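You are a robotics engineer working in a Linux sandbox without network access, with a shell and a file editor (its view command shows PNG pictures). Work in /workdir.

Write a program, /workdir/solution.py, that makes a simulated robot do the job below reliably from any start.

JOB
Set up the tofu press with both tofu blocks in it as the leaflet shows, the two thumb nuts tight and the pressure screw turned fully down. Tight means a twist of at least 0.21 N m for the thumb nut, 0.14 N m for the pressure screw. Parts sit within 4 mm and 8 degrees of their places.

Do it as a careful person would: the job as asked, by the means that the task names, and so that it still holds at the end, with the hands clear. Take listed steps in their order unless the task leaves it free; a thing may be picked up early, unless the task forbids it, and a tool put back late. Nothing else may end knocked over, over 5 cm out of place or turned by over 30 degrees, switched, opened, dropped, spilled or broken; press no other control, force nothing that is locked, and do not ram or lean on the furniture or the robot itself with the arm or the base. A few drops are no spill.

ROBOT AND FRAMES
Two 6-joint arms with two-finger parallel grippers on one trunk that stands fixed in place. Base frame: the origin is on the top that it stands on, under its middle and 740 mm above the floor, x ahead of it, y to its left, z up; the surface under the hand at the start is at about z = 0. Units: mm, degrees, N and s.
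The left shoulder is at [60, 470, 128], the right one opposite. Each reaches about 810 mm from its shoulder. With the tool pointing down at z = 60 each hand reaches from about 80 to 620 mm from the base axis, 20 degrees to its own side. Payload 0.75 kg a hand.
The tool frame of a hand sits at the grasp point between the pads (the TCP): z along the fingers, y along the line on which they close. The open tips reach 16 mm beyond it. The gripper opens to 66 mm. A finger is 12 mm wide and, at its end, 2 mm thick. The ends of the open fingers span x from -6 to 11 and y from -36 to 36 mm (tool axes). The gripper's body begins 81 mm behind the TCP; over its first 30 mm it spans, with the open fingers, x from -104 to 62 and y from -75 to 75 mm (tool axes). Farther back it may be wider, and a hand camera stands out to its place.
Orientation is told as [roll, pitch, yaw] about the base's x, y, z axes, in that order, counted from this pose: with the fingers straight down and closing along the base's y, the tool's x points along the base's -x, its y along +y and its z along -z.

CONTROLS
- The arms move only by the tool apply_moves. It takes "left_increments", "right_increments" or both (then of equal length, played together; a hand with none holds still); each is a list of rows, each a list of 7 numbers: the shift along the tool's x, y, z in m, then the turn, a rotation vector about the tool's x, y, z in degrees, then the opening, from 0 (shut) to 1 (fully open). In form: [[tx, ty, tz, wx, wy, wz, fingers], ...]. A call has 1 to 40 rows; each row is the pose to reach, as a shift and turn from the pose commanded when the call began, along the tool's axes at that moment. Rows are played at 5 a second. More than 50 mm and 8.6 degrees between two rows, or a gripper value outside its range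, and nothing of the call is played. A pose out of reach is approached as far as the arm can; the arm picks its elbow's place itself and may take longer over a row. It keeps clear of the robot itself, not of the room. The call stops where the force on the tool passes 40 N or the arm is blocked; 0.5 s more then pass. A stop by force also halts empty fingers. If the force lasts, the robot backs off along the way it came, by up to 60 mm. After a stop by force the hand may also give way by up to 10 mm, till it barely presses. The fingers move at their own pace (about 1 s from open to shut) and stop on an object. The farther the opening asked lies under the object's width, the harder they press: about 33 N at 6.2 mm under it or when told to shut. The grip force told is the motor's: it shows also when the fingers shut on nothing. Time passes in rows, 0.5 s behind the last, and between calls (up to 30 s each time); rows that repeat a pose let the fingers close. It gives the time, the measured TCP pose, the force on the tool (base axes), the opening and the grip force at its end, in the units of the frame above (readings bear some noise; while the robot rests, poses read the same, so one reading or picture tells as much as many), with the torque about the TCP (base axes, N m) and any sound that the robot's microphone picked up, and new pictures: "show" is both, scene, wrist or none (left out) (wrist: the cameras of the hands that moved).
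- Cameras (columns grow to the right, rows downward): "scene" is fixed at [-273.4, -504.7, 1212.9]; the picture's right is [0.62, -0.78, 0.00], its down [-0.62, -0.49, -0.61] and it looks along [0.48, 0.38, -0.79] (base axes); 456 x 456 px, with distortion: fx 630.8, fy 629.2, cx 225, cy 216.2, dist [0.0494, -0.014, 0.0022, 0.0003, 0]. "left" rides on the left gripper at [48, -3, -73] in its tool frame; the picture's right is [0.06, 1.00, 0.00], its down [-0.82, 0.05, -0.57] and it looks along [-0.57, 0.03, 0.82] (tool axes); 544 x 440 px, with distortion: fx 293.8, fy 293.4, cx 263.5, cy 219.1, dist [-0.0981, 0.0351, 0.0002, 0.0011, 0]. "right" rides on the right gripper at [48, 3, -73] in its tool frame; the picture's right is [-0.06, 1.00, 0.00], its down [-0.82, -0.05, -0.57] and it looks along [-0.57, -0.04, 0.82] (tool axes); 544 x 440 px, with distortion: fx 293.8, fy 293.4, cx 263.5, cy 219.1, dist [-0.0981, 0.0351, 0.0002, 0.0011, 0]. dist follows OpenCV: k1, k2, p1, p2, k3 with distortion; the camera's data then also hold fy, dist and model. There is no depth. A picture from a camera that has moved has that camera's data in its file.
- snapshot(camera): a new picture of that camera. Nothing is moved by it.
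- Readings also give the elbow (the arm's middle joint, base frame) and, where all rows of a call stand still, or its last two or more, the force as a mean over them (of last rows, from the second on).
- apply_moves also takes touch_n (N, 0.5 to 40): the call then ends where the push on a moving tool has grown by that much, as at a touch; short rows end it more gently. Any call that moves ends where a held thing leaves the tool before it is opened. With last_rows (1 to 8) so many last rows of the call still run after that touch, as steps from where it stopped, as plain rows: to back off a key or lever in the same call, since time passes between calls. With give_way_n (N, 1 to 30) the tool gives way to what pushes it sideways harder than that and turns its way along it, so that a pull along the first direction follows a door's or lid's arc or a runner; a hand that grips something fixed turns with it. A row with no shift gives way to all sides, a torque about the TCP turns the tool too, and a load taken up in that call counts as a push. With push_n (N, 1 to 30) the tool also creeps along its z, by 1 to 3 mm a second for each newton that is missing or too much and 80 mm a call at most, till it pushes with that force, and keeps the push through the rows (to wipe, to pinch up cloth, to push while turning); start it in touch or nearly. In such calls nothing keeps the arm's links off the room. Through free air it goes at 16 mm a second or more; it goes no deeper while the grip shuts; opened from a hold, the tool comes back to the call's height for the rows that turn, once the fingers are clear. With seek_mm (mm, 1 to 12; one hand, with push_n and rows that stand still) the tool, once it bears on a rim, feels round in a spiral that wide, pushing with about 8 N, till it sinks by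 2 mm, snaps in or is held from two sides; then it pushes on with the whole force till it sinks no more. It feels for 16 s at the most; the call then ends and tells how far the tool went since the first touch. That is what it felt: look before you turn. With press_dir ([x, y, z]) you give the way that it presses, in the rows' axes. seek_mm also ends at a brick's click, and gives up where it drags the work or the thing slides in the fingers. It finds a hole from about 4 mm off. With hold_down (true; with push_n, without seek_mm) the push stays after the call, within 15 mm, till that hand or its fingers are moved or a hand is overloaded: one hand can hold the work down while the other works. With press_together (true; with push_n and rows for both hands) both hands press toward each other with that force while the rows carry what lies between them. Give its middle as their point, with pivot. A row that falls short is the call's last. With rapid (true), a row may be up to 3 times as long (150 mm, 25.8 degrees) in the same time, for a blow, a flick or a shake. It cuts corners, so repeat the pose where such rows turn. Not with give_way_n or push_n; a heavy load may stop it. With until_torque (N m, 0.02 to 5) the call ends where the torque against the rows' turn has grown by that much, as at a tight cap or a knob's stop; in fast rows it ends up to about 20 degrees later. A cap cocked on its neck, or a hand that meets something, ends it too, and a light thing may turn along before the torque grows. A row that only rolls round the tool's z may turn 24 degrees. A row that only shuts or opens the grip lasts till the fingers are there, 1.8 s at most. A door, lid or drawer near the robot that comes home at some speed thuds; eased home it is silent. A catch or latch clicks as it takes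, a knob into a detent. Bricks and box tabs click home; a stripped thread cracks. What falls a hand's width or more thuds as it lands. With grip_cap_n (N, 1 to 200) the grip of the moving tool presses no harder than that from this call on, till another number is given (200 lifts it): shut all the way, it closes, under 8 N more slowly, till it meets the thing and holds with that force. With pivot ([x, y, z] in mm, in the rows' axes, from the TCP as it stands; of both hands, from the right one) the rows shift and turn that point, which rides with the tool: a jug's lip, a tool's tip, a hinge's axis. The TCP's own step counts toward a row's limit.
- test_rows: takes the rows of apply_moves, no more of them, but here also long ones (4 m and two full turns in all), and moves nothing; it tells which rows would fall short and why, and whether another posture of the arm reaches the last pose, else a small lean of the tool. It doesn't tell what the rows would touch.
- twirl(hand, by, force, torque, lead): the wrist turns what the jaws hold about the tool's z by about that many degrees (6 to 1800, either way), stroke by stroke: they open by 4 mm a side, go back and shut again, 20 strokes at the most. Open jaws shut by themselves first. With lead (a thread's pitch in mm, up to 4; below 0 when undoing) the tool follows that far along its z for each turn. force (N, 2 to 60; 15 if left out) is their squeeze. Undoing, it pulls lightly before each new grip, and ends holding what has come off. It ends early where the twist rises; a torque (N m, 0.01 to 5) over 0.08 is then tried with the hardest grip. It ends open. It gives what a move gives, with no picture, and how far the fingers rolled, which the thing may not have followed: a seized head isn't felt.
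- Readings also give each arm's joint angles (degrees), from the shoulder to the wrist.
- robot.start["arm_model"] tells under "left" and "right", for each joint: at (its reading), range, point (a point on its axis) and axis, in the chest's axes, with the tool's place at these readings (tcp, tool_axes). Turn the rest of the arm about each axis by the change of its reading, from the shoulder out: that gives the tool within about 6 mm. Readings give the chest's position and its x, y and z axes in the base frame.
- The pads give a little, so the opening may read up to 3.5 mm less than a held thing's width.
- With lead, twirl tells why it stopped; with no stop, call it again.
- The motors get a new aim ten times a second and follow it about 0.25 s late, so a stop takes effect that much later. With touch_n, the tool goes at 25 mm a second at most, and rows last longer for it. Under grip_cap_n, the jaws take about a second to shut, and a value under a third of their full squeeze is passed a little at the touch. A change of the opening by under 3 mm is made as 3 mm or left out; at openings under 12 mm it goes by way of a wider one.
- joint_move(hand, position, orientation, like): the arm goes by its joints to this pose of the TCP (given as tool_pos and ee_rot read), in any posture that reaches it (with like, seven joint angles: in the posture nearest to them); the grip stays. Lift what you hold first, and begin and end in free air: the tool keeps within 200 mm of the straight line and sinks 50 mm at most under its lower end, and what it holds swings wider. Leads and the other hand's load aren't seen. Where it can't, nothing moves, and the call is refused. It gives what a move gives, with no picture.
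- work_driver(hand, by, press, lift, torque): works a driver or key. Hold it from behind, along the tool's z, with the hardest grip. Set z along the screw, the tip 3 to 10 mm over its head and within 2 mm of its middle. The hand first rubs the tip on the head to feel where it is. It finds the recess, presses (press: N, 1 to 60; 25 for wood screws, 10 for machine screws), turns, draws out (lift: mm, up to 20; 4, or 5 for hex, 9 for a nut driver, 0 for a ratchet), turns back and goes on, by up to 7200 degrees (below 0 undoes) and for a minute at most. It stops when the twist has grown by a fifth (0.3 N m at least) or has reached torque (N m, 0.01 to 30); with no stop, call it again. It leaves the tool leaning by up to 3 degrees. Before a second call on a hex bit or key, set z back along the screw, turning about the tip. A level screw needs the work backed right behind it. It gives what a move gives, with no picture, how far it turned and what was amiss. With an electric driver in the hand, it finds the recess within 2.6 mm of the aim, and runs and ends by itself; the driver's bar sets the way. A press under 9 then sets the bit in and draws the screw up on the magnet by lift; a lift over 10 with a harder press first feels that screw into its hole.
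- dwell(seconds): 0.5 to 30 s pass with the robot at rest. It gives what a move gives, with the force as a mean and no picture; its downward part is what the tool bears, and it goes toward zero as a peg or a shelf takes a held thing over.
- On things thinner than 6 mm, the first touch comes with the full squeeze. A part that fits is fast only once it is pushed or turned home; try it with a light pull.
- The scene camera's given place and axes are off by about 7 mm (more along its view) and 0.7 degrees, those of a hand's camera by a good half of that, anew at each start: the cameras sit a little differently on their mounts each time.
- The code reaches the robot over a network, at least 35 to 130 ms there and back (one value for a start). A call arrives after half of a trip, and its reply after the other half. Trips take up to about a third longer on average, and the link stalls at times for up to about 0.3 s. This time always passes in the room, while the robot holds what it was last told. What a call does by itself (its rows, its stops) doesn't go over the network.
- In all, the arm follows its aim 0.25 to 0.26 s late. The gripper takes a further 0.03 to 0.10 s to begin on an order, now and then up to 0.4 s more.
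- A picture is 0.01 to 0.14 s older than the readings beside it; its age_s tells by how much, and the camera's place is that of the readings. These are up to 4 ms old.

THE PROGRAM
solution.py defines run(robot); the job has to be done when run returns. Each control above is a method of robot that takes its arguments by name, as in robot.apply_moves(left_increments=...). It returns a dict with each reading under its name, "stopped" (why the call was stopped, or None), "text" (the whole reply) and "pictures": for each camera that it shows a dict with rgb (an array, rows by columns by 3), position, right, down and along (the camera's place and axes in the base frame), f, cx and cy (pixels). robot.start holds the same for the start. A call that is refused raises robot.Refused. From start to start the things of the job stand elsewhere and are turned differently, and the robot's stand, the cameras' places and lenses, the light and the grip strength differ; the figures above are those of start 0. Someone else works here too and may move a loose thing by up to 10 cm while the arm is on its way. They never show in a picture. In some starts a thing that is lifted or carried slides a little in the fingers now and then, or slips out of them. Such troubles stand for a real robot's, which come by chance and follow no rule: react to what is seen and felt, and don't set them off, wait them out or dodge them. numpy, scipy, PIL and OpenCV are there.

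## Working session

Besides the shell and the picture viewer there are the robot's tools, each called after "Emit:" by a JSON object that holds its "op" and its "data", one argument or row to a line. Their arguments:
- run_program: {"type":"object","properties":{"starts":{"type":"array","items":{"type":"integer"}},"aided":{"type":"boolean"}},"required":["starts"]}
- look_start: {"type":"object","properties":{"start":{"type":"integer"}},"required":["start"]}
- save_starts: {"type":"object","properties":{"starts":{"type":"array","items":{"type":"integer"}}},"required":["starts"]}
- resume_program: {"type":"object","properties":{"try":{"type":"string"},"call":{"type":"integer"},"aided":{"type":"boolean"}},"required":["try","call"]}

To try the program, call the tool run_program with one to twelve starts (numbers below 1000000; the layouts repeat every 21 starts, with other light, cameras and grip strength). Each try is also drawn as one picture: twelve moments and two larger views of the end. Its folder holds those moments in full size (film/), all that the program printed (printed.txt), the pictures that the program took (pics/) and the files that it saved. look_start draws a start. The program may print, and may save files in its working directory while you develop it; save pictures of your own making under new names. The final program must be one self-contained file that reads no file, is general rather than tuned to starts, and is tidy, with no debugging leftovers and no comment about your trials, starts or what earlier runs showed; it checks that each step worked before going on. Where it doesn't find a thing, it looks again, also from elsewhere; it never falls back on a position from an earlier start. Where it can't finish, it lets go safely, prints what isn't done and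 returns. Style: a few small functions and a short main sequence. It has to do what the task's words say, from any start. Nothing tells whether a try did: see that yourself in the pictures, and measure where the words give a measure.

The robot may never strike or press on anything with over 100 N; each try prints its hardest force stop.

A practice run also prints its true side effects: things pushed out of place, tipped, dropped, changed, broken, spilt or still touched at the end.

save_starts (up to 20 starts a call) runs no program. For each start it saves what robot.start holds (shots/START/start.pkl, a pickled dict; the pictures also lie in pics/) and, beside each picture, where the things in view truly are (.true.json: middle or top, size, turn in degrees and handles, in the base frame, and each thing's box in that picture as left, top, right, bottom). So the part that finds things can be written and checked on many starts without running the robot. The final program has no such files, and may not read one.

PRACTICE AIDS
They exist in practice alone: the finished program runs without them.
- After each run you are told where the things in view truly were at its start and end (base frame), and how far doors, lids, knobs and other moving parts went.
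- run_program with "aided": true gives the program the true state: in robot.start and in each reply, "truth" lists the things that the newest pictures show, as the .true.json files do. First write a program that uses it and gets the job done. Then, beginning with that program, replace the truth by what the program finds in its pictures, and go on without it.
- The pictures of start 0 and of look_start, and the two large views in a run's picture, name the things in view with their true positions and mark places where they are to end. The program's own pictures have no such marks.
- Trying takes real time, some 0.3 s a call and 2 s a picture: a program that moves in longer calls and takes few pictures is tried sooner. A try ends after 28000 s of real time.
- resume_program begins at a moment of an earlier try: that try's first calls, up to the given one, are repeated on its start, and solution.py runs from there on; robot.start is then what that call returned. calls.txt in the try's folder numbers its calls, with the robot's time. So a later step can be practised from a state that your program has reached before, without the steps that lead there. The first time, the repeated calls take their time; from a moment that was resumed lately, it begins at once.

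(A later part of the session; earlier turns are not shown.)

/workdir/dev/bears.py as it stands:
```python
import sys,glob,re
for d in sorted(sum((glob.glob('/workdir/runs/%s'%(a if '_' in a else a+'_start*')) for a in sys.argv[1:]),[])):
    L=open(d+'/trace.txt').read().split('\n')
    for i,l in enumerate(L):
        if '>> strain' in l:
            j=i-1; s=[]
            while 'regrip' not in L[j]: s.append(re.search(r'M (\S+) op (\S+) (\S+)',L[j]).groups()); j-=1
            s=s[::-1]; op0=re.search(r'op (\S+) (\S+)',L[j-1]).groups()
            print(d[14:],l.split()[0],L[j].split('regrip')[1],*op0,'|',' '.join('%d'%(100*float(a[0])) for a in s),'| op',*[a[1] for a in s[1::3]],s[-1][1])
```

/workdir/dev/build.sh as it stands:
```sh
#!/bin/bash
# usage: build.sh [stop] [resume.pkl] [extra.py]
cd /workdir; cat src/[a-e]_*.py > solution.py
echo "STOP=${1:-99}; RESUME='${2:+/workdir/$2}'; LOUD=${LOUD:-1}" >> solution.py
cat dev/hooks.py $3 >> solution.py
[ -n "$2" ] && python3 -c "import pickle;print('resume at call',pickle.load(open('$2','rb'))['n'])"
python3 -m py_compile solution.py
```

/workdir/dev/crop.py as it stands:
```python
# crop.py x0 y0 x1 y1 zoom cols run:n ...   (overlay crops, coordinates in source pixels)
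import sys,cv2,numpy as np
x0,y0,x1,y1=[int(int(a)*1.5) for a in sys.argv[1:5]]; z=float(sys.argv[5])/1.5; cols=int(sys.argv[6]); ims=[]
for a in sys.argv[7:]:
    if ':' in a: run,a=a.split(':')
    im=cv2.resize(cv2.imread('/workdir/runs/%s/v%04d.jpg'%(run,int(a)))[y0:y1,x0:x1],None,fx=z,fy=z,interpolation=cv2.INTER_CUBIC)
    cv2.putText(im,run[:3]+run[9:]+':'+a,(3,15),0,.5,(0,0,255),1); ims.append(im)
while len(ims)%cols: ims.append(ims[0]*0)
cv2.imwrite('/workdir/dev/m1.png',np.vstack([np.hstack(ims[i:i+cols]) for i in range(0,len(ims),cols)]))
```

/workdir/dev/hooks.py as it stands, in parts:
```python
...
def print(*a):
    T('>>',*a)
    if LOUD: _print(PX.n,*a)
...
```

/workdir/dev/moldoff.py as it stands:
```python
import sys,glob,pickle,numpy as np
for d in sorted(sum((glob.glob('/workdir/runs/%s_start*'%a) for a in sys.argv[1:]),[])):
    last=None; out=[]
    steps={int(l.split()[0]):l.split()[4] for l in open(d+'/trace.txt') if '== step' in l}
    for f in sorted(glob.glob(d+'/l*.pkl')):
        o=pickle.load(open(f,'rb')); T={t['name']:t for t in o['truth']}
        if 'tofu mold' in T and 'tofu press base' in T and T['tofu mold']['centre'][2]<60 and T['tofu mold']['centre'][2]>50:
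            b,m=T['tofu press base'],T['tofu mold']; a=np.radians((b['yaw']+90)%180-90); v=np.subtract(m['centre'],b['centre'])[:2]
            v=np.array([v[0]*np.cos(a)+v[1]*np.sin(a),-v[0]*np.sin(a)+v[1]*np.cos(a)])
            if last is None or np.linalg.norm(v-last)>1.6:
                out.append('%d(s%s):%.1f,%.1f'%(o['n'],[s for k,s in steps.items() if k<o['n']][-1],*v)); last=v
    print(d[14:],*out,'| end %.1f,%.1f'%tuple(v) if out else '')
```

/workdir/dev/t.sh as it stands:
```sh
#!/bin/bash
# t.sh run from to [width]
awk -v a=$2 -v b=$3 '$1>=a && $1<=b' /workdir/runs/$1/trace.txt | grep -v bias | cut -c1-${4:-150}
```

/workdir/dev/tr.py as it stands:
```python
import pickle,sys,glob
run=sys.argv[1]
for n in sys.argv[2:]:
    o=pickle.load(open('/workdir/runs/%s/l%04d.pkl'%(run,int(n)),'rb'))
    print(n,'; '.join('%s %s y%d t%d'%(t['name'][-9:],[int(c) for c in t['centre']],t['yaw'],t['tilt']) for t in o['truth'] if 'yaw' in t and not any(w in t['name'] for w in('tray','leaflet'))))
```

Emit:
{"op": "resume_program", "data": {
  "try": "048_start106",
  "call": 116,
  "aided": true
}}

```text
start 106: the program ran to its end; ended at 406 s after 134 calls; force stops 0; side effects: none; picture: runs/049_start106/film.png
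truly, at the start (base frame, mm): tofu press base middle [340.0, 75.0, 71.0], turned -12.0 degrees; drip pan middle [264.0, 399.0, 14.0], turned -94.0 degrees; tofu mold middle [366.0, 416.0, 35.0], turned -94.0 degrees; tofu block middle [355.0, 303.0, 24.0], turned 139.0 degrees; tofu block middle [458.0, 341.0, 24.0], turned -94.0 degrees; pressing plate middle [250.0, -147.0, 19.0], turned -78.0 degrees; cross bar middle [326.0, -201.0, 12.0], turned -89.0 degrees; nylon washer middle [423.0, -129.0, 15.0], turned -89.0 degrees; nylon washer middle [424.0, -189.0, 15.0], turned -89.0 degrees; thumb nut middle [377.0, -181.0, 12.0], turned 116.0 degrees; thumb nut middle [275.0, -237.0, 12.0], turned 100.0 degrees; pressure screw middle [386.0, -313.0, 24.0], turned -99.0 degrees; beige prep tray middle [359.0, -200.0, 15.0], turned -89.0 degrees; blue prep tray middle [358.0, 383.0, 6.0], turned -94.0 degrees; tofu press leaflet middle [643.0, 184.0, 133.0], turned -88.0 degrees
truly, at the end (base frame, mm): tofu press base middle [237.0, -15.0, 71.0], turned -1.0 degrees; drip pan middle [237.0, -16.0, 32.0], turned 179.0 degrees; tofu mold middle [238.0, -15.0, 57.0], turned 0.0 degrees; tofu block middle [355.0, 303.0, 24.0], turned 139.0 degrees; tofu block middle [458.0, 341.0, 24.0], turned -94.0 degrees; pressing plate middle [250.0, -148.0, 19.0], turned -78.0 degrees; cross bar middle [326.0, -202.0, 12.0], turned -89.0 degrees; nylon washer middle [422.0, -130.0, 15.0], turned -89.0 degrees; nylon washer middle [424.0, -190.0, 15.0], turned -89.0 degrees; thumb nut middle [376.0, -182.0, 12.0], turned 116.0 degrees; thumb nut middle [274.0, -238.0, 12.0], turned 100.0 degrees; pressure screw middle [384.0, -314.0, 24.0], turned 172.0 degrees; beige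 prep tray middle [359.0, -201.0, 15.0], turned -89.0 degrees
119 == step 1 drip pan
210 == step 2 mold
250 == end
last step 2 mold calls 250
```

```bash
cd /workdir; dev/t.sh 049_start106 116 210 170 | grep -E "search|>>|obs (base|drip)" | tail -32; LOUD=1 dev/build.sh 3 runs/048_start106/ck1.pkl
```

```text
153    search PAN 0.39 [ 268.7 -120.7    7.8]
155    search PAN 0.48 [533.  264.3   1.3]
157    search PAN 0.38 [ 283.3 -104.9    7.7]
159    search PAN 0.44 [444.5 306.5   2.4]
161    search PAN 0.45 [606.5 326.6   1.8]
163    search PAN 0.47 [267.2 313.9   4.2]
165    search PAN 0.43 [431.5 302.2   5.7]
167    search PAN 0.45 [461.4 434.6  -0.1]
169    search PAN 0.44 [ 358.9 -146.     7.2]
171    search PAN 0.43 [384.3 -36.8   4.1]
173    search PAN 0.38 [586.7  63.9   3.4]
175    search PAN 0.82 [261.3 -12.7  23.1]
175    search PAN 0.84 [262.1 -12.6  24.4]
175    search PAN 0.85 [262.  -10.7  28.2]
175    obs drip pan True r0.86 s0.91/275 shift [ 0.7 -0.7  0.8 -0.6 -0.2 -0.2] at [261.3 -10.   29. ]
178    obs drip pan True r0.76 s0.78/264 r0.74 s0.78/264 shift [ 0.2 -0.7  0.3 -0.3  0.  -0. ] at [261.1  -9.3  29.3]
178    obs base True r0.68 s0.86/194 r0.69 s0.86/193 shift [-0.1  0.1 -0.  -0.   0.   0.1] at [243.6 -17.6  -0.6]
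180    obs drip pan True r0.59 s0.70/221 r0.79 s0.83/221 r0.59 s0.77/201 shift [ 0.1 -0.2  0.3 -0.1 -0.2 -0. ] at [261.1  -9.3  29.9]
180    obs base True r0.59 s0.88/90 r0.59 s0.90/94 shift [ 0.  -0.1  0.  -0.   0.  -0. ] at [243.6 -17.6  -0.5]
190    obs drip pan True r0.53 s0.76/118 r0.51 s0.66/110 r0.74 s0.87/139 shift [-0.4 -0.5 -0.8 -0.2  0.1  0.1] at [260.7  -5.9  63.5]
193    obs base True r0.57 s0.84/69 r0.54 s0.85/73 shift [ 0.1  0.   0.   0.   0.  -0.1] at [243.7 -17.6  -0.5]
193    obs drip pan True r0.57 s0.60/139 r0.72 s0.86/124 r0.60 s0.80/137 shift [ 0.  -0.  -0.  -0.1 -0.  -0.1] at [246.3 -17.3  70.4]
198 >> lowered drip pan 15 [-0.1 -0.1 14.8] [ 0.2 -0.2  0.1]
199    obs base True r0.46 r0.56 s0.91/65 shift [ 0. -0.  0.  0. -0.  0.] at [243.8 -17.6  -0.5]
199    obs drip pan True r0.54 s0.60/123 r0.71 s0.93/123 shift [ 0.  -0.  -0.  -0.1 -0.1 -0. ] at [243.9 -17.4  35.6]
203 >> lowered drip pan 3 [0.5 0.7 0.9] [ 0.4 -0.2 -0.3]
204 >> lowered drip pan 0.0 [-0.4 -0.5  0.9] [ 0.1 -0.1  0.4]
205    obs drip pan True r0.58 s0.59/123 r0.72 s0.92/123 shift [ 0.  -0.  -0.  -0.1 -0.1  0. ] at [243.5 -18.1  21.7]
210    obs base True r0.74 s0.89/246 r0.75 s0.89/246 shift [ 0.1  0.1 -0.   0.  -0.   0.1] at [243.9 -17.6  -0.6]
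210    obs drip pan True r0.77 s0.76/259 r0.77 s0.76/259 shift [ 0.2  0.8  0.7 -0.1  0.2 -0.1] at [243.7 -18.4  21.7]
210 >> off drip pan [ 0.2  0.8  0.7 -0.1  0.2 -0.1]
210 >> == step 2 mold
resume at call 48
```

Emit:
{"op": "resume_program", "data": {
  "try": "048_start106",
  "call": 48,
  "aided": true
}}

```text
start 106: the program ran to its end; ended at 196 s after 78 calls; force stops 0; side effects: none; picture: runs/050_start106/film.png
truly, at the start (base frame, mm): tofu press base middle [340.0, 75.0, 71.0], turned -12.0 degrees; drip pan middle [264.0, 399.0, 14.0], turned -94.0 degrees; tofu mold middle [366.0, 416.0, 35.0], turned -94.0 degrees; tofu block middle [355.0, 303.0, 24.0], turned 139.0 degrees; tofu block middle [458.0, 341.0, 24.0], turned -94.0 degrees; pressing plate middle [250.0, -147.0, 19.0], turned -78.0 degrees; cross bar middle [326.0, -201.0, 12.0], turned -89.0 degrees; nylon washer middle [423.0, -129.0, 15.0], turned -89.0 degrees; nylon washer middle [424.0, -189.0, 15.0], turned -89.0 degrees; thumb nut middle [377.0, -181.0, 12.0], turned 116.0 degrees; thumb nut middle [275.0, -237.0, 12.0], turned 100.0 degrees; pressure screw middle [386.0, -313.0, 24.0], turned -99.0 degrees; beige prep tray middle [359.0, -200.0, 15.0], turned -89.0 degrees; blue prep tray middle [358.0, 383.0, 6.0], turned -94.0 degrees; tofu press leaflet middle [643.0, 184.0, 133.0], turned -88.0 degrees
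truly, at the end (base frame, mm): tofu press base middle [234.0, -15.0, 71.0], turned 0.0 degrees; drip pan middle [233.0, -16.0, 32.0], turned 179.0 degrees; tofu mold middle [234.0, -15.0, 57.0], turned 0.0 degrees; tofu block middle [355.0, 303.0, 24.0], turned 139.0 degrees; tofu block middle [458.0, 341.0, 24.0], turned -94.0 degrees; pressing plate middle [250.0, -148.0, 19.0], turned -78.0 degrees; cross bar middle [326.0, -202.0, 12.0], turned -89.0 degrees; nylon washer middle [422.0, -130.0, 15.0], turned -89.0 degrees; nylon washer middle [423.0, -190.0, 15.0], turned -89.0 degrees; thumb nut middle [376.0, -182.0, 12.0], turned 116.0 degrees; thumb nut middle [274.0, -238.0, 12.0], turned 101.0 degrees; pressure screw middle [384.0, -314.0, 24.0], turned 172.0 degrees; beige prep tray middle [359.0, -201.0, 15.0], turned -89.0 degrees
48 == step 1 drip pan
88 == step 2 mold
126 == end
last step 2 mold calls 126
```

```bash
cd /workdir; python3 dev/moldoff.py 048; python3 dev/bears.py 048 | cut -c1-200; for d in runs/048_*; do echo $d $(grep -E ">> == (step|end)" $d/trace.txt | awk '{printf "%s ", $1-p; p=$1}'); done
```

```text
048_start106 
048_start107 115(s2):0.0,0.0 | end 0.1,-1.0
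048_start108 172(s2):-1.1,0.9 | end 0.0,0.0
048_start110 126(s2):1.1,-2.0 425(s9):1.0,0.0 | end 1.1,-0.9
048_start112 139(s2):1.0,0.0 | end 0.2,-1.0
048_start113 154(s2):0.0,0.0 | end 0.0,0.0
048_start114 116(s2):1.0,0.0 | end 1.1,-0.9
048_start115 118(s2):1.0,0.0 | end 0.0,0.0
048_start116 146(s2):0.0,-1.0 492(s9):-0.1,1.0 | end 0.0,0.0
048_start117 122(s2):0.1,-1.0 | end 0.1,-1.0
048_start118 161(s2):0.0,0.0 | end 1.0,0.1
048_start119 117(s2):1.0,1.0 | end 1.0,0.1
048_start107 516  [ 0.3 -0.  -0.9] 28.9 32.6 | 31 36 40 41 43 | op 28.9 28.9 28.9
048_start107 659  [-0.  -0.5 -0.5] 28.9 33.1 | 35 39 46 | op 28.9 28.9
048_start107 810  [-0.  -0.3  0.9] 38.1 32.7 | 28 28 35 30 34 33 101 | op 38.1 38.1 38.1
048_start108 579  [ 0.5  0.5 -0.5] 28.8 32.6 | 31 37 40 32 34 28 28 21 21 21 18 19 11 3 1 6 14 24 36 40 41 51 | op 28.8 28.8 28.5 28.2 27.5 26.9 26.9 26.9
048_start108 721  [-0.  -0.7 -0.1] 27.5 32.9 | 41 42 45 | op 27.5 27.5
048_start108 889  [0.2 0.  0.1] 38.1 32.9 | 33 33 34 34 32 33 34 77 | op 38.1 38.1 38.1 38.1
048_start110 533  [ 0.  -0.1 -0.2] 28.1 32.8 | 6 1 0 -1 13 17 35 41 43 | op 27.7 27.1 27.1 27.1
048_start110 682  [-0.3 -0.4  0.1] 28.7 33.2 | 34 39 42 45 | op 28.7 28.7
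048_start110 836  [ 0.2 -0.3  0.6] 38.3 32.5 | 34 36 32 34 34 45 50 60 | op 38.3 38.3 38.0 38.0
048_start112 545  [-0.2  0.1  0.1] 29.1 28.5 | 30 27 27 20 20 22 20 19 10 9 9 7 2 -3 -2 10 33 40 44 | op 29.1 28.8 28.5 28.2 27.3 27.0 27.0
048_start112 708  [-0.3  0.3  0.1] 29.1 29.1 | 25 25 22 28 20 17 12 15 11 6 0 -3 -6 11 18 35 36 48 | op 29.1 28.8 28.5 27.6 27.0 27.0 27.0
048_start112 868  [-0.1 -0.3  0.4] 38.1 29.1 | 27 28 28 32 34 32 33 44 47 49 57 | op 38.1 38.1 38.1 38.1 38.1
048_start113 552  [-0.9 -0.3  0.7] 28.7 27.0 | 19 20 15 19 14 13 7 1 -2 -2 23 34 46 | op 28.6 28.2 27.6 26.9 26.9
048_start113 694  [-0.8 -0.4  0.2] 28.5 27.1 | 37 41 45 | op 28.5 28.5
048_start113 856  [ 0.1 -0.1  0.1] 38.6 27.3 | 31 28 28 32 33 28 54 72 | op 38.6 38.6 38.7 38.7
048_start114 568  [-0.1 -0.  -0.1] 27.2 28.8 | 17 27 33 36 38 36 41 47 | op 26.9 26.9 26.9 26.9
048_start114 712  [-0.3  0.1 -0.1] 27.5 28.9 | 30 33 43 | op 27.5 27.5
048_start114 868  [0.1 0.1 0.6] 38.1 29.1 | 33 30 35 31 33 36 84 | op 38.1 38.1 38.1
048_start115 561  [ 0.2 -0.4 -0.4] 29.1 25.9 | 18 23 17 12 11 8 3 5 -5 5 15 27 35 36 39 39 45 | op 28.9 28.5 27.9 27.2 27.2 27.2 27.2
048_start115 709  [ 0.1  0.5 -0.3] 28.7 25.3 | 33 36 40 40 43 | op 28.7 28.9 28.9
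048_start115 904  [ 0.1 -0.1  0.6] 38.6 26.1 | 35 36 34 33 51 45 34 42 48 50 61 | op 38.6 38.6 38.4 38.2 38.2
048_start116 535  [-0.5 -0.6  0.5] 27.4 33.5 | -3 11 25 25 31 36 40 48 | op 27.2 26.8 26.8 26.8
048_start116 709  [-0.7  0.4  0.7] 27.7 33.1 | 28 32 37 38 44 | op 27.7 27.7 27.7
048_start116 864  [ 0.2 -0.   0.5] 38.3 32.6 | 27 32 34 30 31 31 33 94 | op 38.3 38.3 38.2 38.2
048_start117 513  [-0.1  0.2 -0.1] 27.0 32.8 | 39 39 42 49 | op 27.0 27.0
048_start117 662  [-0.5  0.   0.4] 27.2 32.7 | 35 35 39 42 48 | op 27.2 27.2 27.2
048_start117 816  [ 0.  -0.2 -0.1] 38.2 33.4 | 30 28 36 36 31 33 61 | op 38.2 38.2 38.2
048_start118 567  [ 0.2 -0.1  0.4] 29.3 21.0 | 26 22 19 15 14 14 13 1 0 0 0 11 18 28 31 31 36 38 41 42 48 | op 29.1 28.9 28.1 27.4 27.2 27.2 27.2 27.4
048_start118 740  [-0.2 -0.5 -0.3] 28.1 21.3 | 33 35 38 42 36 41 38 37 38 37 36 32 30 31 25 28 24 26 21 22 22 17 14 13 3 8 2 4 13 18 28 39 | op 28.1 28.3 28.7 29.1 29.3 29.3 29.1 28.7 27.7 27.2 27.2 2
048_start118 753  [-0.1 -0.5 -0.1] 27.2 20.7 | 28 43 | op 27.2 27.2
048_start118 946  [0.2 0.  0.3] 38.4 21.4 | 28 33 33 31 28 27 50 57 | op 38.4 38.4 38.4 38.4
048_start119 513  [-0.9 -0.3  0. ] 27.8 30.2 | 40 42 44 | op 27.8 27.8
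048_start119 672  [-0.6 -0.4  0.3] 28.9 30.7 | 28 28 25 22 21 21 16 19 11 7 4 9 -6 -12 19 34 35 41 40 45 | op 28.9 28.9 28.5 27.8 27.4 27.0 27.0 27.0
048_start119 826  [ 0.1 -0.2  0.5] 38.5 30.2 | 28 30 28 33 36 33 32 34 82 | op 38.5 38.5 38.5 38.5
runs/048_start106 0 48 292
runs/048_start107 0 49 37 34 42 43 46 43 36 36 154 143 151
runs/048_start108 0 92 49 36 43 42 48 39 33 35 166 142 168
runs/048_start110 0 51 41 39 45 47 54 40 34 36 150 149 154
runs/048_start112 0 54 42 48 42 42 50 43 33 34 161 163 160
runs/048_start113 0 71 51 37 43 44 48 43 34 36 149 142 162
runs/048_start114 0 49 39 33 56 67 49 40 35 35 169 144 156
runs/048_start115 0 46 40 37 42 43 52 40 70 36 159 148 195
runs/048_start116 0 50 39 62 43 41 47 40 37 34 146 174 155
runs/048_start117 0 45 44 38 41 48 47 40 33 34 147 149 154
runs/048_start118 0 89 38 39 42 42 48 45 33 35 160 186 193
runs/048_start119 0 49 38 35 41 42 51 41 45 34 141 159 154
```

```bash
cd /workdir; dev/t.sh 048_start115 300 370 170 | grep -vE "test|apply.*op (3|4|6)" | cut -c1-160 | head -90
```

```text
300    obs base True r0.79 s0.94/168 shift [-0.2  0.  -0.  -0.  -0.  -0. ] at [246.9 -10.9  -0.2]
300    obs cross bar True r0.78 s0.96/141 shift [-0.2  0.5  1.2 -0.  -0.   0.2] at [246.5 -10.1 113.6]
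300 >> off cross bar [-0.2  0.5  1.2 -0.  -0.   0.2]
300 >> == step 7 first washer
303    obs washer True r0.82 s0.92/50 shift [ 0.1  0.   0.5  0.  -0.1  1.1] at [ 421.8 -292.    12.5]
303    obs screw holder True r0.83 s0.95/109 shift [ 0.   0.   0.1  0.   0.  -0.1] at [ 420.8 -364.4    3.8]
303    obs washer True r0.86 s0.92/37 shift [-0.2 -0.1  0.9  0.1 -0.   1.3] at [ 424.9 -231.4   11. ]
303    obs thumb nut True r0.75 s1.00/26 shift [ 0.1  0.  -0.1  0.   0.  -0.1] at [ 375.9 -308.     3.7]
303    obs thumb nut True r0.89 s0.98/60 shift [-0.  -0.   0.2 -0.   0.   0.2] at [ 473.4 -287.3    2.9]
305    obs washer True r0.81 s0.94/50 shift [ 0.   0.   0.3  0.  -0.  -0.8] at [ 421.8 -292.    12.7]
305    obs screw holder True r0.85 s0.95/90 shift [ 0.  0. -0.  0.  0. -0.] at [ 420.9 -364.4    3.6]
305    obs washer True r0.80 s0.95/22 shift [-0.1 -0.1  0.5  0.   0.   1.1] at [ 424.8 -231.6   11.5]
305    obs thumb nut True r0.75 s1.00/24 shift [ 0.   0.  -0.1  0.   0.  -0.2] at [ 376.  -307.9    3.7]
305    obs thumb nut True r0.87 s0.97/60 shift [-0.  -0.   0.1  0.   0.  -0.1] at [ 473.4 -287.3    3.1]
311    glide True [ 1.3 -0.3  0.7] [ 0.1 -0.3  0.2]
312 apply r [ 424.  -292.2   26.6] F [-1.7 -1.2  3.1] M -0.1 op 21.5 26.2 {'grip_cap_n': 200}
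313 apply r [ 424.  -292.2   26.6] F [-2.  -0.9  4. ] M -0.07 op 21.5 25.5 
314 apply r [ 423.9 -292.4   66.4] F [ 0.6 -0.2 -3.7] M 0.01 op 21.5 25.7 
315    obs washer True r0.70 s0.86/37 r0.69 s0.86/37 shift [ 1.6  0.2  0.7  0.  -0.3  0. ] at [ 423.3 -290.5   53.6]
317 apply r [340.8 -13.2 195.7] F [ -6.3 -10.6  -3.6] M -0.06 op 21.5 25.7 
318    obs base True r0.70 s0.94/139 shift [ 0.3 -0.1 -0.  -0.  -0.   0. ] at [246.7 -10.7  -0.3]
318    obs cross bar True r0.73 s0.91/171 shift [-0.   0.1 -0.2 -0.1 -0.1 -0. ] at [246.3  -9.7 113.3]
318    obs washer True r0.55 s0.52/37 r0.71 s0.97/37 shift [-0.  -0.   0.1 -0.  -0.3  0. ] at [337.3 -10.4 185.5]
319 apply r [341.4 -11.3 170.5] F [ 6.8 11.   3.1] M -0.08 op 21.5 26.2 
320 apply r [341.1 -11.6 167.3] F [ 7.7 11.7  3.4] M 0.03 op 21.5 25.9 
321 apply r [340.9 -12.  160.9] F [ 8.  13.2  3.4] M -0.03 op 21.5 26.1 
322 apply r [341.3 -11.6 158.7] F [ 7.4 12.5  3.3] M -0.05 op 21.5 26.4 
322    glide True [ 0.  -0.3 -0.4] [ 0.  -0.4  0. ]
322 >> lowered washer 18.5 [-0.   0.3 18.9] [ 0.1 -0.4 -0. ]
323    obs base True r0.71 s0.98/104 shift [ 0. -0.  0. -0. -0. -0.] at [246.7 -10.6  -0.3]
323    obs cross bar True r0.59 s0.81/113 r0.58 s0.77/117 shift [-0.   0.  -0.1 -0.  -0.  -0. ] at [246.2  -9.7 113.2]
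323    obs washer True r0.72 s0.79/37 r0.72 s0.82/36 shift [-0.  -0.   0.  -0.  -0.1  0. ] at [337.9  -9.1 148.7]
324 apply r [342.5 -12.1 154.6] F [ 8.2 12.   3.4] M 0.01 op 21.5 26.2 
325 apply r [341.3 -12.8 152.8] F [ 8.1 11.5  3.8] M -0.01 op 21.5 25.5 
326 apply r [341.4 -12.8 152.8] F [6.6 9.4 5.4] M 0.01 op 21.5 25.9 
327 apply r [341.5 -13.  152.7] F [5.4 7.5 7.2] M 0.01 op 21.5 26.1 
327    glide False [-0.4  1.2 -6.5] [-0.1  0.4 -0.1]
327 >> lowered washer 6.5 [ 0.4 -1.2 13. ] [0.  0.4 0.1]
328 apply r [340.9 -12.2 170.5] F [ -6.5 -11.2  -4.3] M 0.02 op 21.5 25.8 
329 apply r [341.6 -12.4 190.7] F [-5.8 -8.8 -3.6] M -0.08 op 21.5 26.1 
330    obs base True r0.74 s0.97/141 shift [-0.2  0.1 -0.  -0.  -0.  -0. ] at [247.  -10.7  -0.3]
330    obs cross bar True r0.72 s0.91/163 shift [-0.  0.  0. -0. -0.  0.] at [246.4  -9.7 113.2]
330    obs washer True r0.58 s0.52/37 r0.71 s0.96/37 shift [ 0.1 -0.   0.1 -0.6 -1.3 -0. ] at [338.3  -9.7 180.6]
331 apply r [340.9 -11.4 173.7] F [1.2 2.4 2.8] M 0.09 op 21.5 25.8 
332 apply r [341.9 -11.9 166.2] F [ 8.1 12.5  2.4] M 0.07 op 21.5 26.3 
333 apply r [342.2 -11.4 160.8] F [ 7.7 13.   2.2] M -0.08 op 21.5 26.0 
334 apply r [341.9 -12.1 159.2] F [ 8.  12.4  2.6] M -0.06 op 21.5 26.2 
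334    glide True [-0.3  0.5 -1. ] [ 0.  -0.6 -0.1]
334 >> lowered washer 18.5 [ 0.3 -0.5 19.5] [ 0.1 -0.6  0.1]
335    obs base True r0.71 s0.93/106 shift [-0. -0.  0.  0.  0. -0.] at [247.  -10.7  -0.3]
335    obs cross bar True r0.58 s0.80/112 r0.58 s0.80/112 shift [-0. -0.  0. -0.  0.  0.] at [246.4  -9.7 113.2]
335    obs washer True r0.72 s0.80/37 r0.73 s0.80/37 shift [-0.   0.   0.   0.1 -0.2 -0. ] at [338.3  -9.9 149.4]
336 apply r [341.6 -11.8 154.8] F [ 7.1 12.9  2.8] M -0.04 op 21.5 25.9 
337 apply r [341.5 -12.  153. ] F [ 6.6 11.7  5.3] M -0.05 op 21.5 26.6 
338 apply r [341.5 -12.1 153. ] F [5.2 7.6 4.2] M -0.09 op 21.5 26.2 
338    glide False [ 0.1  0.5 -6.7] [0.1 0.  0.3]
338 >> lowered washer 6.5 [-0.1 -0.5 13.2] [-0.1  0.  -0.3]
339 apply r [340.5 -11.7 174.8] F [1.4 1.9 1.9] M -0.07 op 21.5 26.1 
340 apply r [340.8 -13.7 187. ] F [-3.8 -7.  -3. ] M 0.07 op 21.5 25.9 
341    obs base True r0.70 s0.95/135 shift [-0.2 -0.1 -0.  -0.  -0.   0.1] at [247.1 -10.6  -0.3]
341    obs cross bar True r0.73 s0.90/160 r0.72 s0.91/159 shift [-0. -0.  0. -0.  0. -0.] at [246.6  -9.6 113.2]
341    obs washer True r0.57 s0.51/37 r0.69 s0.97/38 shift [-0.1 -0.   0.2 -0.5  0.4  0. ] at [337.4 -11.5 177.2]
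342 apply r [342.7  -9.5 169.8] F [4.6 7.7 0.6] M 0.06 op 21.5 26.2 
343 apply r [342.4  -9.8 166.3] F [ 8.5 12.4  2.5] M -0.05 op 21.5 26.4 
344 apply r [341.4 -11.6 166.2] F [3.2 5.2 0.8] M -0.06 op 21.5 25.9 
345 apply r [343.   -8.8 158.3] F [ 8.2 12.   2.9] M 0.06 op 21.5 26.2 
345    glide True [-0.8 -1.2 -0.3] [-0.2 -0.4  0.1]
345 >> lowered washer 18.5 [ 0.8  1.2 18.8] [ 0.3 -0.4 -0.1]
346    obs base True r0.71 s0.91/98 shift [ 0.  -0.1 -0.  -0.  -0.  -0. ] at [247.1 -10.5  -0.3]
346    obs cross bar True r0.60 s0.79/120 r0.59 s0.79/119 shift [ 0. -0.  0. -0. -0. -0.] at [246.6  -9.5 113.2]
346    obs washer True r0.74 s0.77/37 r0.72 s0.79/37 shift [ 0.1  0.  -0.1  0.1 -0.4 -0. ] at [339.8  -6.4 148.2]
347 apply r [342.1 -10.4 153.6] F [ 7.2 11.9  2.3] M 0.09 op 21.5 25.8 
348 apply r [342.4  -9.9 153.6] F [ 6.9 12.1  3.8] M -0.05 op 21.5 26.2 
349 apply r [342.3 -10.  153.6] F [6.1 9.7 6.4] M -0.08 op 21.5 26.8 
349    glide False [-0.3  0.1 -7.5] [-0.5  0.5  0. ]
349 >> lowered washer 6.5 [ 0.3 -0.1 14. ] [ 0.4  0.6 -0. ]
350 apply r [342.1 -10.2 173.5] F [ -7.1 -10.   -3.8] M -0.09 op 21.5 25.8 
351 apply r [340.9 -15.1 188.5] F [-4.  -4.6  0.4] M -0.04 op 21.5 26.1 
352    obs base True r0.74 s0.99/144 shift [-0.2  0.2 -0.  -0.  -0.   0.1] at [247.3 -10.7  -0.3]
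352    obs cross bar True r0.72 s0.89/162 r0.71 s0.88/162 shift [-0.  0. -0. -0.  0. -0.] at [246.8  -9.8 113.2]
352    obs washer True r0.57 s0.54/38 r0.70 s0.93/37 shift [-0.1 -0.   0.1 -0.3  0.4  0. ] at [337.1 -13.1 178.6]
353 apply r [342.8 -12.  170.1] F [ 7.3 11.8  2.7] M 0.07 op 21.5 27.0 
354 apply r [342.2 -12.5 168.5] F [5.8 8.7 2. ] M 0.09 op 21.5 25.9 
355 apply r [340.2 -12.9 162.2] F [ 7.9 12.8  3.1] M -0.1 op 21.5 25.8 
356 apply r [341.9 -13.2 157.6] F [ 7.7 12.7  2.8] M -0.09 op 21.5 26.1 
356    glide True [-0.3  0.4  0.4] [ 0.1 -1.   0.1]
356 >> lowered washer 18.5 [ 0.3 -0.4 18.1] [ 0.1 -1.  -0.1]
357    obs base True r0.71 s0.97/108 shift [ 0.1 -0.   0.  -0.  -0.  -0. ] at [247.2 -10.7  -0.3]
357    obs cross bar True r0.57 s0.84/113 r0.58 s0.83/112 shift [-0. -0.  0. -0.  0. -0.] at [246.6  -9.8 113.2]
357    obs washer True r0.73 s0.76/37 r0.75 s0.78/36 shift [ 0.1  0.  -0.1  0.1 -0.3 -0. ] at [338.4 -11.1 147.7]
```

```bash
cd /workdir; grep -h -A1 "grip_cap_n': 200" runs/048_*/trace.txt | grep -E "op 2[0-5]\." | grep -v grip_cap | awk '{for(i=1;i<=NF;i++) if($i=="op") printf "%s ", $(i+1)}'; echo; python3 dev/tr.py 048_start115 305 315 323 335 346 357 | grep -oE "^[0-9]+|ress base [^;]*|washer [^;]*" | paste -s | fold -w 200; python3 dev/crop.py 280 120 520 330 1.7 3 048_start115:315 048_start115:318 048_start115:323 048_start115:357 048_start116:333 048_start116:338; dev/t.sh 048_start116 325 340 | grep obs
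```

```text
24.1 22.8 21.8 24.3 22.1 21.8 24.1 22.8 22.1 24.2 22.3 22.6 24.3 22.4 21.3 24.3 22.7 22.7 24.3 21.5 21.9 24.1 22.5 22.9 24.2 22.5 22.8 24.3 22.6 22.2 24.4 22.9 22.2 
305	ress base [250, -10, 71] y179 t0	washer [427, -233, 15] y-93 t0	washer [424, -293, 15] y-93 t0	315	ress base [250, -10, 71] y179 t0	washer [427, -233, 15] y-93 t0	washer [
426, -292, 56] y-106 t3	323	ress base [250, -10, 71] y179 t0	washer [427, -233, 15] y-93 t0	washer [342, -9, 148] y-31 t2	335	ress base [250, -10, 71] y179 t0	washer [427, -23
3, 15] y-93 t0	washer [342, -10, 149] y-31 t0	346	ress base [250, -10, 71] y179 t0	washer [427, -233, 15] y-93 t0	washer [343, -6, 148] y-30 t0	357	ress base [250, -10, 71] y179 t0
	washer [427, -233, 15] y-93 t0	washer [342, -11, 147] y-30 t1
325    obs washer True r0.81 s0.94/51 shift [-0.1 -0.2  0.3 -0.  -0.   0.4] at [ 437.1 -289.4   14.8]
325    obs pressure screw True r0.78 s0.70/42 r0.76 s0.76/44 r0.82 s0.88/42 shift [ 1.2  1.5 -0.4  0.2 -0.2  0. ] at [ 410.3 -355.5   56.4]
325    obs washer True r0.93 s0.98/48 shift [-4.4 -2.5  7.4  0.1 -0.   1. ] at [ 438.  -228.6   11.3]
327    obs washer True r0.81 s0.98/50 shift [ 0.  -0.   0.1  0.  -0.   0.2] at [ 437.2 -289.3   13.9]
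327    obs pressure screw True r0.79 s0.81/37 r0.78 s0.80/40 shift [ 0.  -0.  -0.2 -2.3  0.6  0.1] at [ 410.5 -355.2   54.6]
327    obs washer True r0.89 s0.97/35 shift [-0.3 -0.3  0.8  0.1  0.  -0. ] at [ 437.8 -228.8   12. ]
337    obs washer True r0.62 s0.84/38 r0.63 s0.84/39 shift [-0.  -0.1 -0.1 -0.   0.1  0. ] at [ 435.5 -288.9   51.9]
340    obs base True r0.77 s0.93/190 shift [ 0.3  0.2 -0.  -0.  -0.   0. ] at [232.  -18.1   0.2]
340    obs cross bar True r0.67 s0.78/165 r0.67 s0.78/165 shift [-0.3 -0.   0.  -0.1 -0.   0. ] at [231.7 -17.1 113.8]
340    obs washer True r0.32 r0.77 s0.94/39 shift [ 0. -0.  0.  0.  0.  0.] at [323.6 -20.8 185.3][ WARN:0@0.033] global loadsave.cpp:275 findDecoder imread_('/workdir/runs/048_start116/v0333.jpg'): can't open/read file: check file path/integrity
Traceback (most recent call last):
  File "/workdir/dev/crop.py", line 6, in <module>
    im=cv2.resize(cv2.imread('/workdir/runs/%s/v%04d.jpg'%(run,int(a)))[y0:y1,x0:x1],None,fx=z,fy=z,interpolation=cv2.INTER_CUBIC)
                  ~~~~~~~~~~~~~~~~~~~~~~~~~~~~~~~~~~~~~~~~~~~~~~~~~~~~~^^^^^^^^^^^^^
TypeError: 'NoneType' object is not subscriptable
```

View /workdir/dev/m1.png

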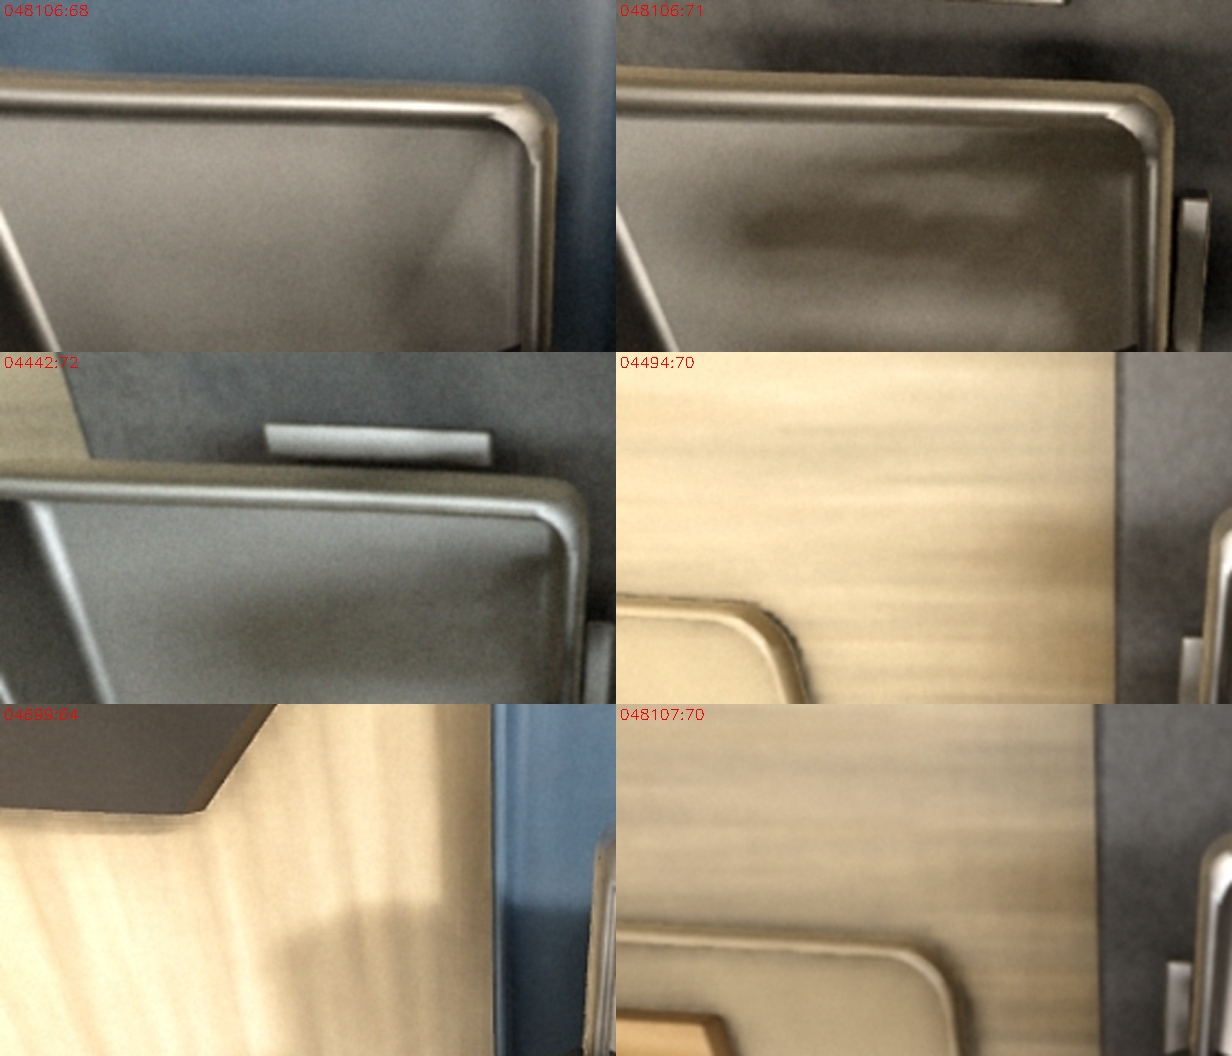

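```bash
cd /workdir; python3 dev/crop.py 280 120 520 330 1.7 3 048_start115:315 048_start115:318 048_start115:323 048_start115:335 048_start115:346 048_start115:357; dev/t.sh 048_start115 357 372 | cut -c1-140
```

```text
357    obs base True r0.71 s0.97/108 shift [ 0.1 -0.   0.  -0.  -0.  -0. ] at [247.2 -10.7  -0.3]
357    obs cross bar True r0.57 s0.84/113 r0.58 s0.83/112 shift [-0. -0.  0. -0.  0. -0.] at [246.6  -9.8 113.2]
357    obs washer True r0.73 s0.76/37 r0.75 s0.78/36 shift [ 0.1  0.  -0.1  0.1 -0.3 -0. ] at [338.4 -11.1 147.7]
358 apply r [341.9 -13.3 153.6] F [ 8.2 12.7  2.7] M -0.02 op 21.5 25.9 
359 apply r [341.8 -13.2 150.2] F [ 7.8 12.6  2. ] M 0.11 op 21.5 26.1 
360 apply r [341.2 -13.3 147.3] F [6.5 8.7 1.3] M -0.09 op 21.5 26.3 
360    glide True [-0.   0.4 -1.1] [ 0.2 -0.2 -0. ]
360 >> lowered washer 6.5 [ 0.  -0.4  7.6] [-0.2 -0.3  0. ]
361 apply r [341.6 -13.  147.3] F [4.9 6.5 3. ] M -0.08 op 21.5 26.4 
362 apply r [342.1 -13.  144.2] F [5.3 6.7 6.7] M 0.0 op 21.5 25.9 
362    glide True [-0.6  1.4 -0.5] [ 0.1  0.6 -0.1]
363 apply r [342.2 -12.9 144.1] F [3.7 2.3 8.1] M -0.03 op 21.5 25.8 
364 apply r [342.4 -13.  144.2] F [-3.7 -9.4  2. ] M -0.08 op 21.5 26.3 
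364 >> lowered washer 4 [ 0.8 -1.3  4.4] [-0.7  0.7  0.4]
365    obs washer True r0.68 s0.74/38 r0.73 s0.79/38 r0.63 s0.83/35 shift [ 0.   0.  -0.   0.1 -0.1 -0. ] at [339.1 -10.4 134.1]
366 apply r [340.8  -8.2 144.6] F [-2.7 -4.5 -0.5] M -0.01 op 34.4 0.1 
367 apply r [340.8  -8.1 144.6] F [-2.4 -3.6 -1.6] M -0.01 op 34.4 0.0 
368 apply r [340.3  -6.  185.5] F [-5.7 -7.8 -2.4] M 0.04 op 34.4 0.0 
369 apply r [339.7  -6.5 189.6] F [-4.5 -6.3 -2.5] M -0.01 op 65.9 0.1 
370    obs base True r0.64 s0.86/122 r0.67 s0.88/139 shift [ 0.1 -0.1  0.   0.   0.   0.1] at [247.  -10.5  -0.3]
370    obs cross bar True r0.73 s0.76/172 r0.73 s0.82/172 shift [ 0.  -0.1 -0.   0.  -0.   0. ] at [246.6 -10.1 113.2]
370    obs washer True r0.90 s1.00/34 shift [-1.5 -0.4  0.8  0.  -0.1 -0.1] at [338.5 -11.3 130.4]
370 >> off washer [-1.5 -0.4  0.8  0.  -0.1 -0.1]
370 >> == step 8 second washer
371 test every row is in reach
372 apply r [ 428.1 -233.3   85.1] F [0.4 0.7 2.1] M 0.08 op 65.9 0.0 
```

View /workdir/dev/m1.png

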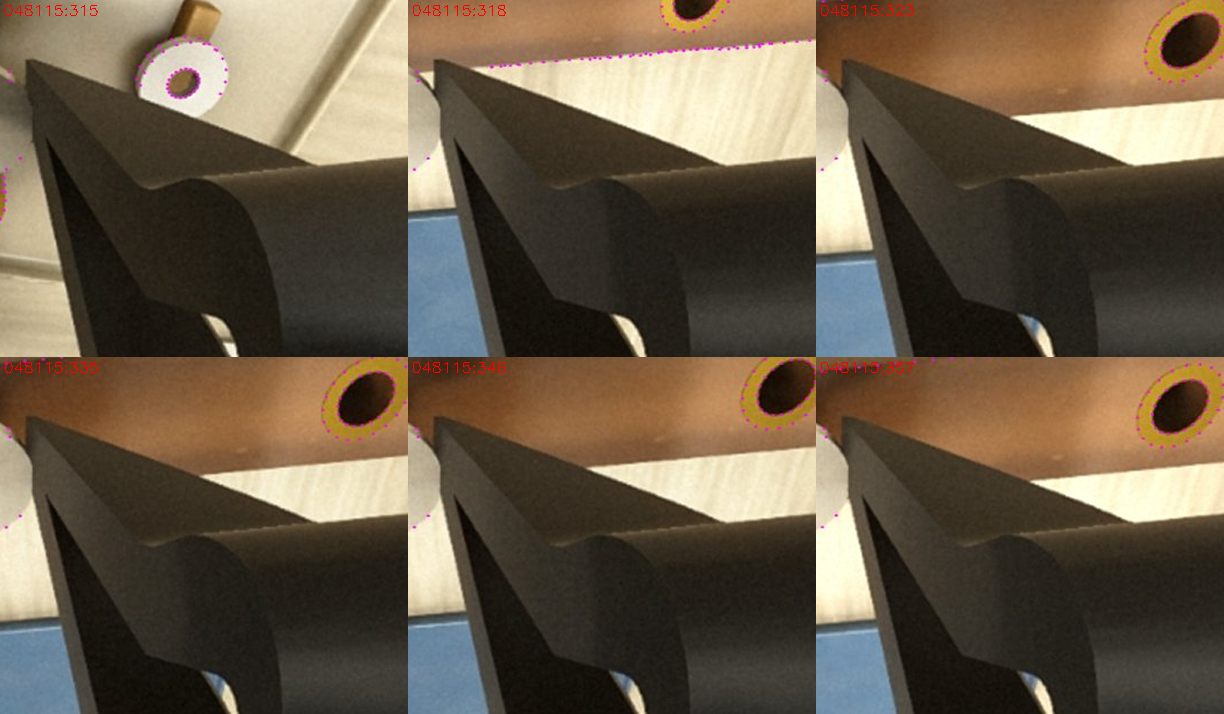

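```bash
cd /workdir; python3 -c "
import cv2; print(cv2.imread('runs/048_start115/v0318.jpg').shape)"; python3 dev/crop.py 120 40 360 260 1.7 3 048_start115:315 048_start115:318 048_start115:323 048_start115:335 048_start115:346 048_start115:357; cat dev/viz.py
```

```text
(660, 816, 3)
def draw(arm,view,parts,z=2,extra=()):
    im=cv2.resize(np.clip(view.image**(1/2.2)*255,0,255).astype(np.uint8)[:,:,::-1],None,fx=z,fy=z,interpolation=cv2.INTER_CUBIC)
    into=inv(arm.camera())
    for sh,T,col in [(p.look(),p.pose(),(255,0,255)) for p in parts if p.known]+[(s,T,(0,200,0)) for s,T in extra]:
        M=into@T; P=apply(M,sh.seen_from(M).points); ok=view.free[view.cells(P)]>0
        for o in parts:
            if o.known and o.look() is not sh:
                N=inv(into@o.pose()); ok&=~o.shape.hides(N[:3,3],apply(N,P))
        for p in view.pixels(P[ok]): cv2.circle(im,tuple(np.round(((p+.5)*z-.5)*16).astype(int)),int(7*z),col,-1,cv2.LINE_AA,4)
    return im
def tile(ims,cols,out):
    H=max(i.shape[0] for i in ims); W=max(i.shape[1] for i in ims)
    ims=[cv2.copyMakeBorder(i,0,H-i.shape[0],0,W-i.shape[1],0) for i in ims]
    while len(ims)%cols: ims.append(ims[0]*0)
    cv2.imwrite(out,np.vstack([np.hstack(ims[i:i+cols]) for i in range(0,len(ims),cols)]))
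```

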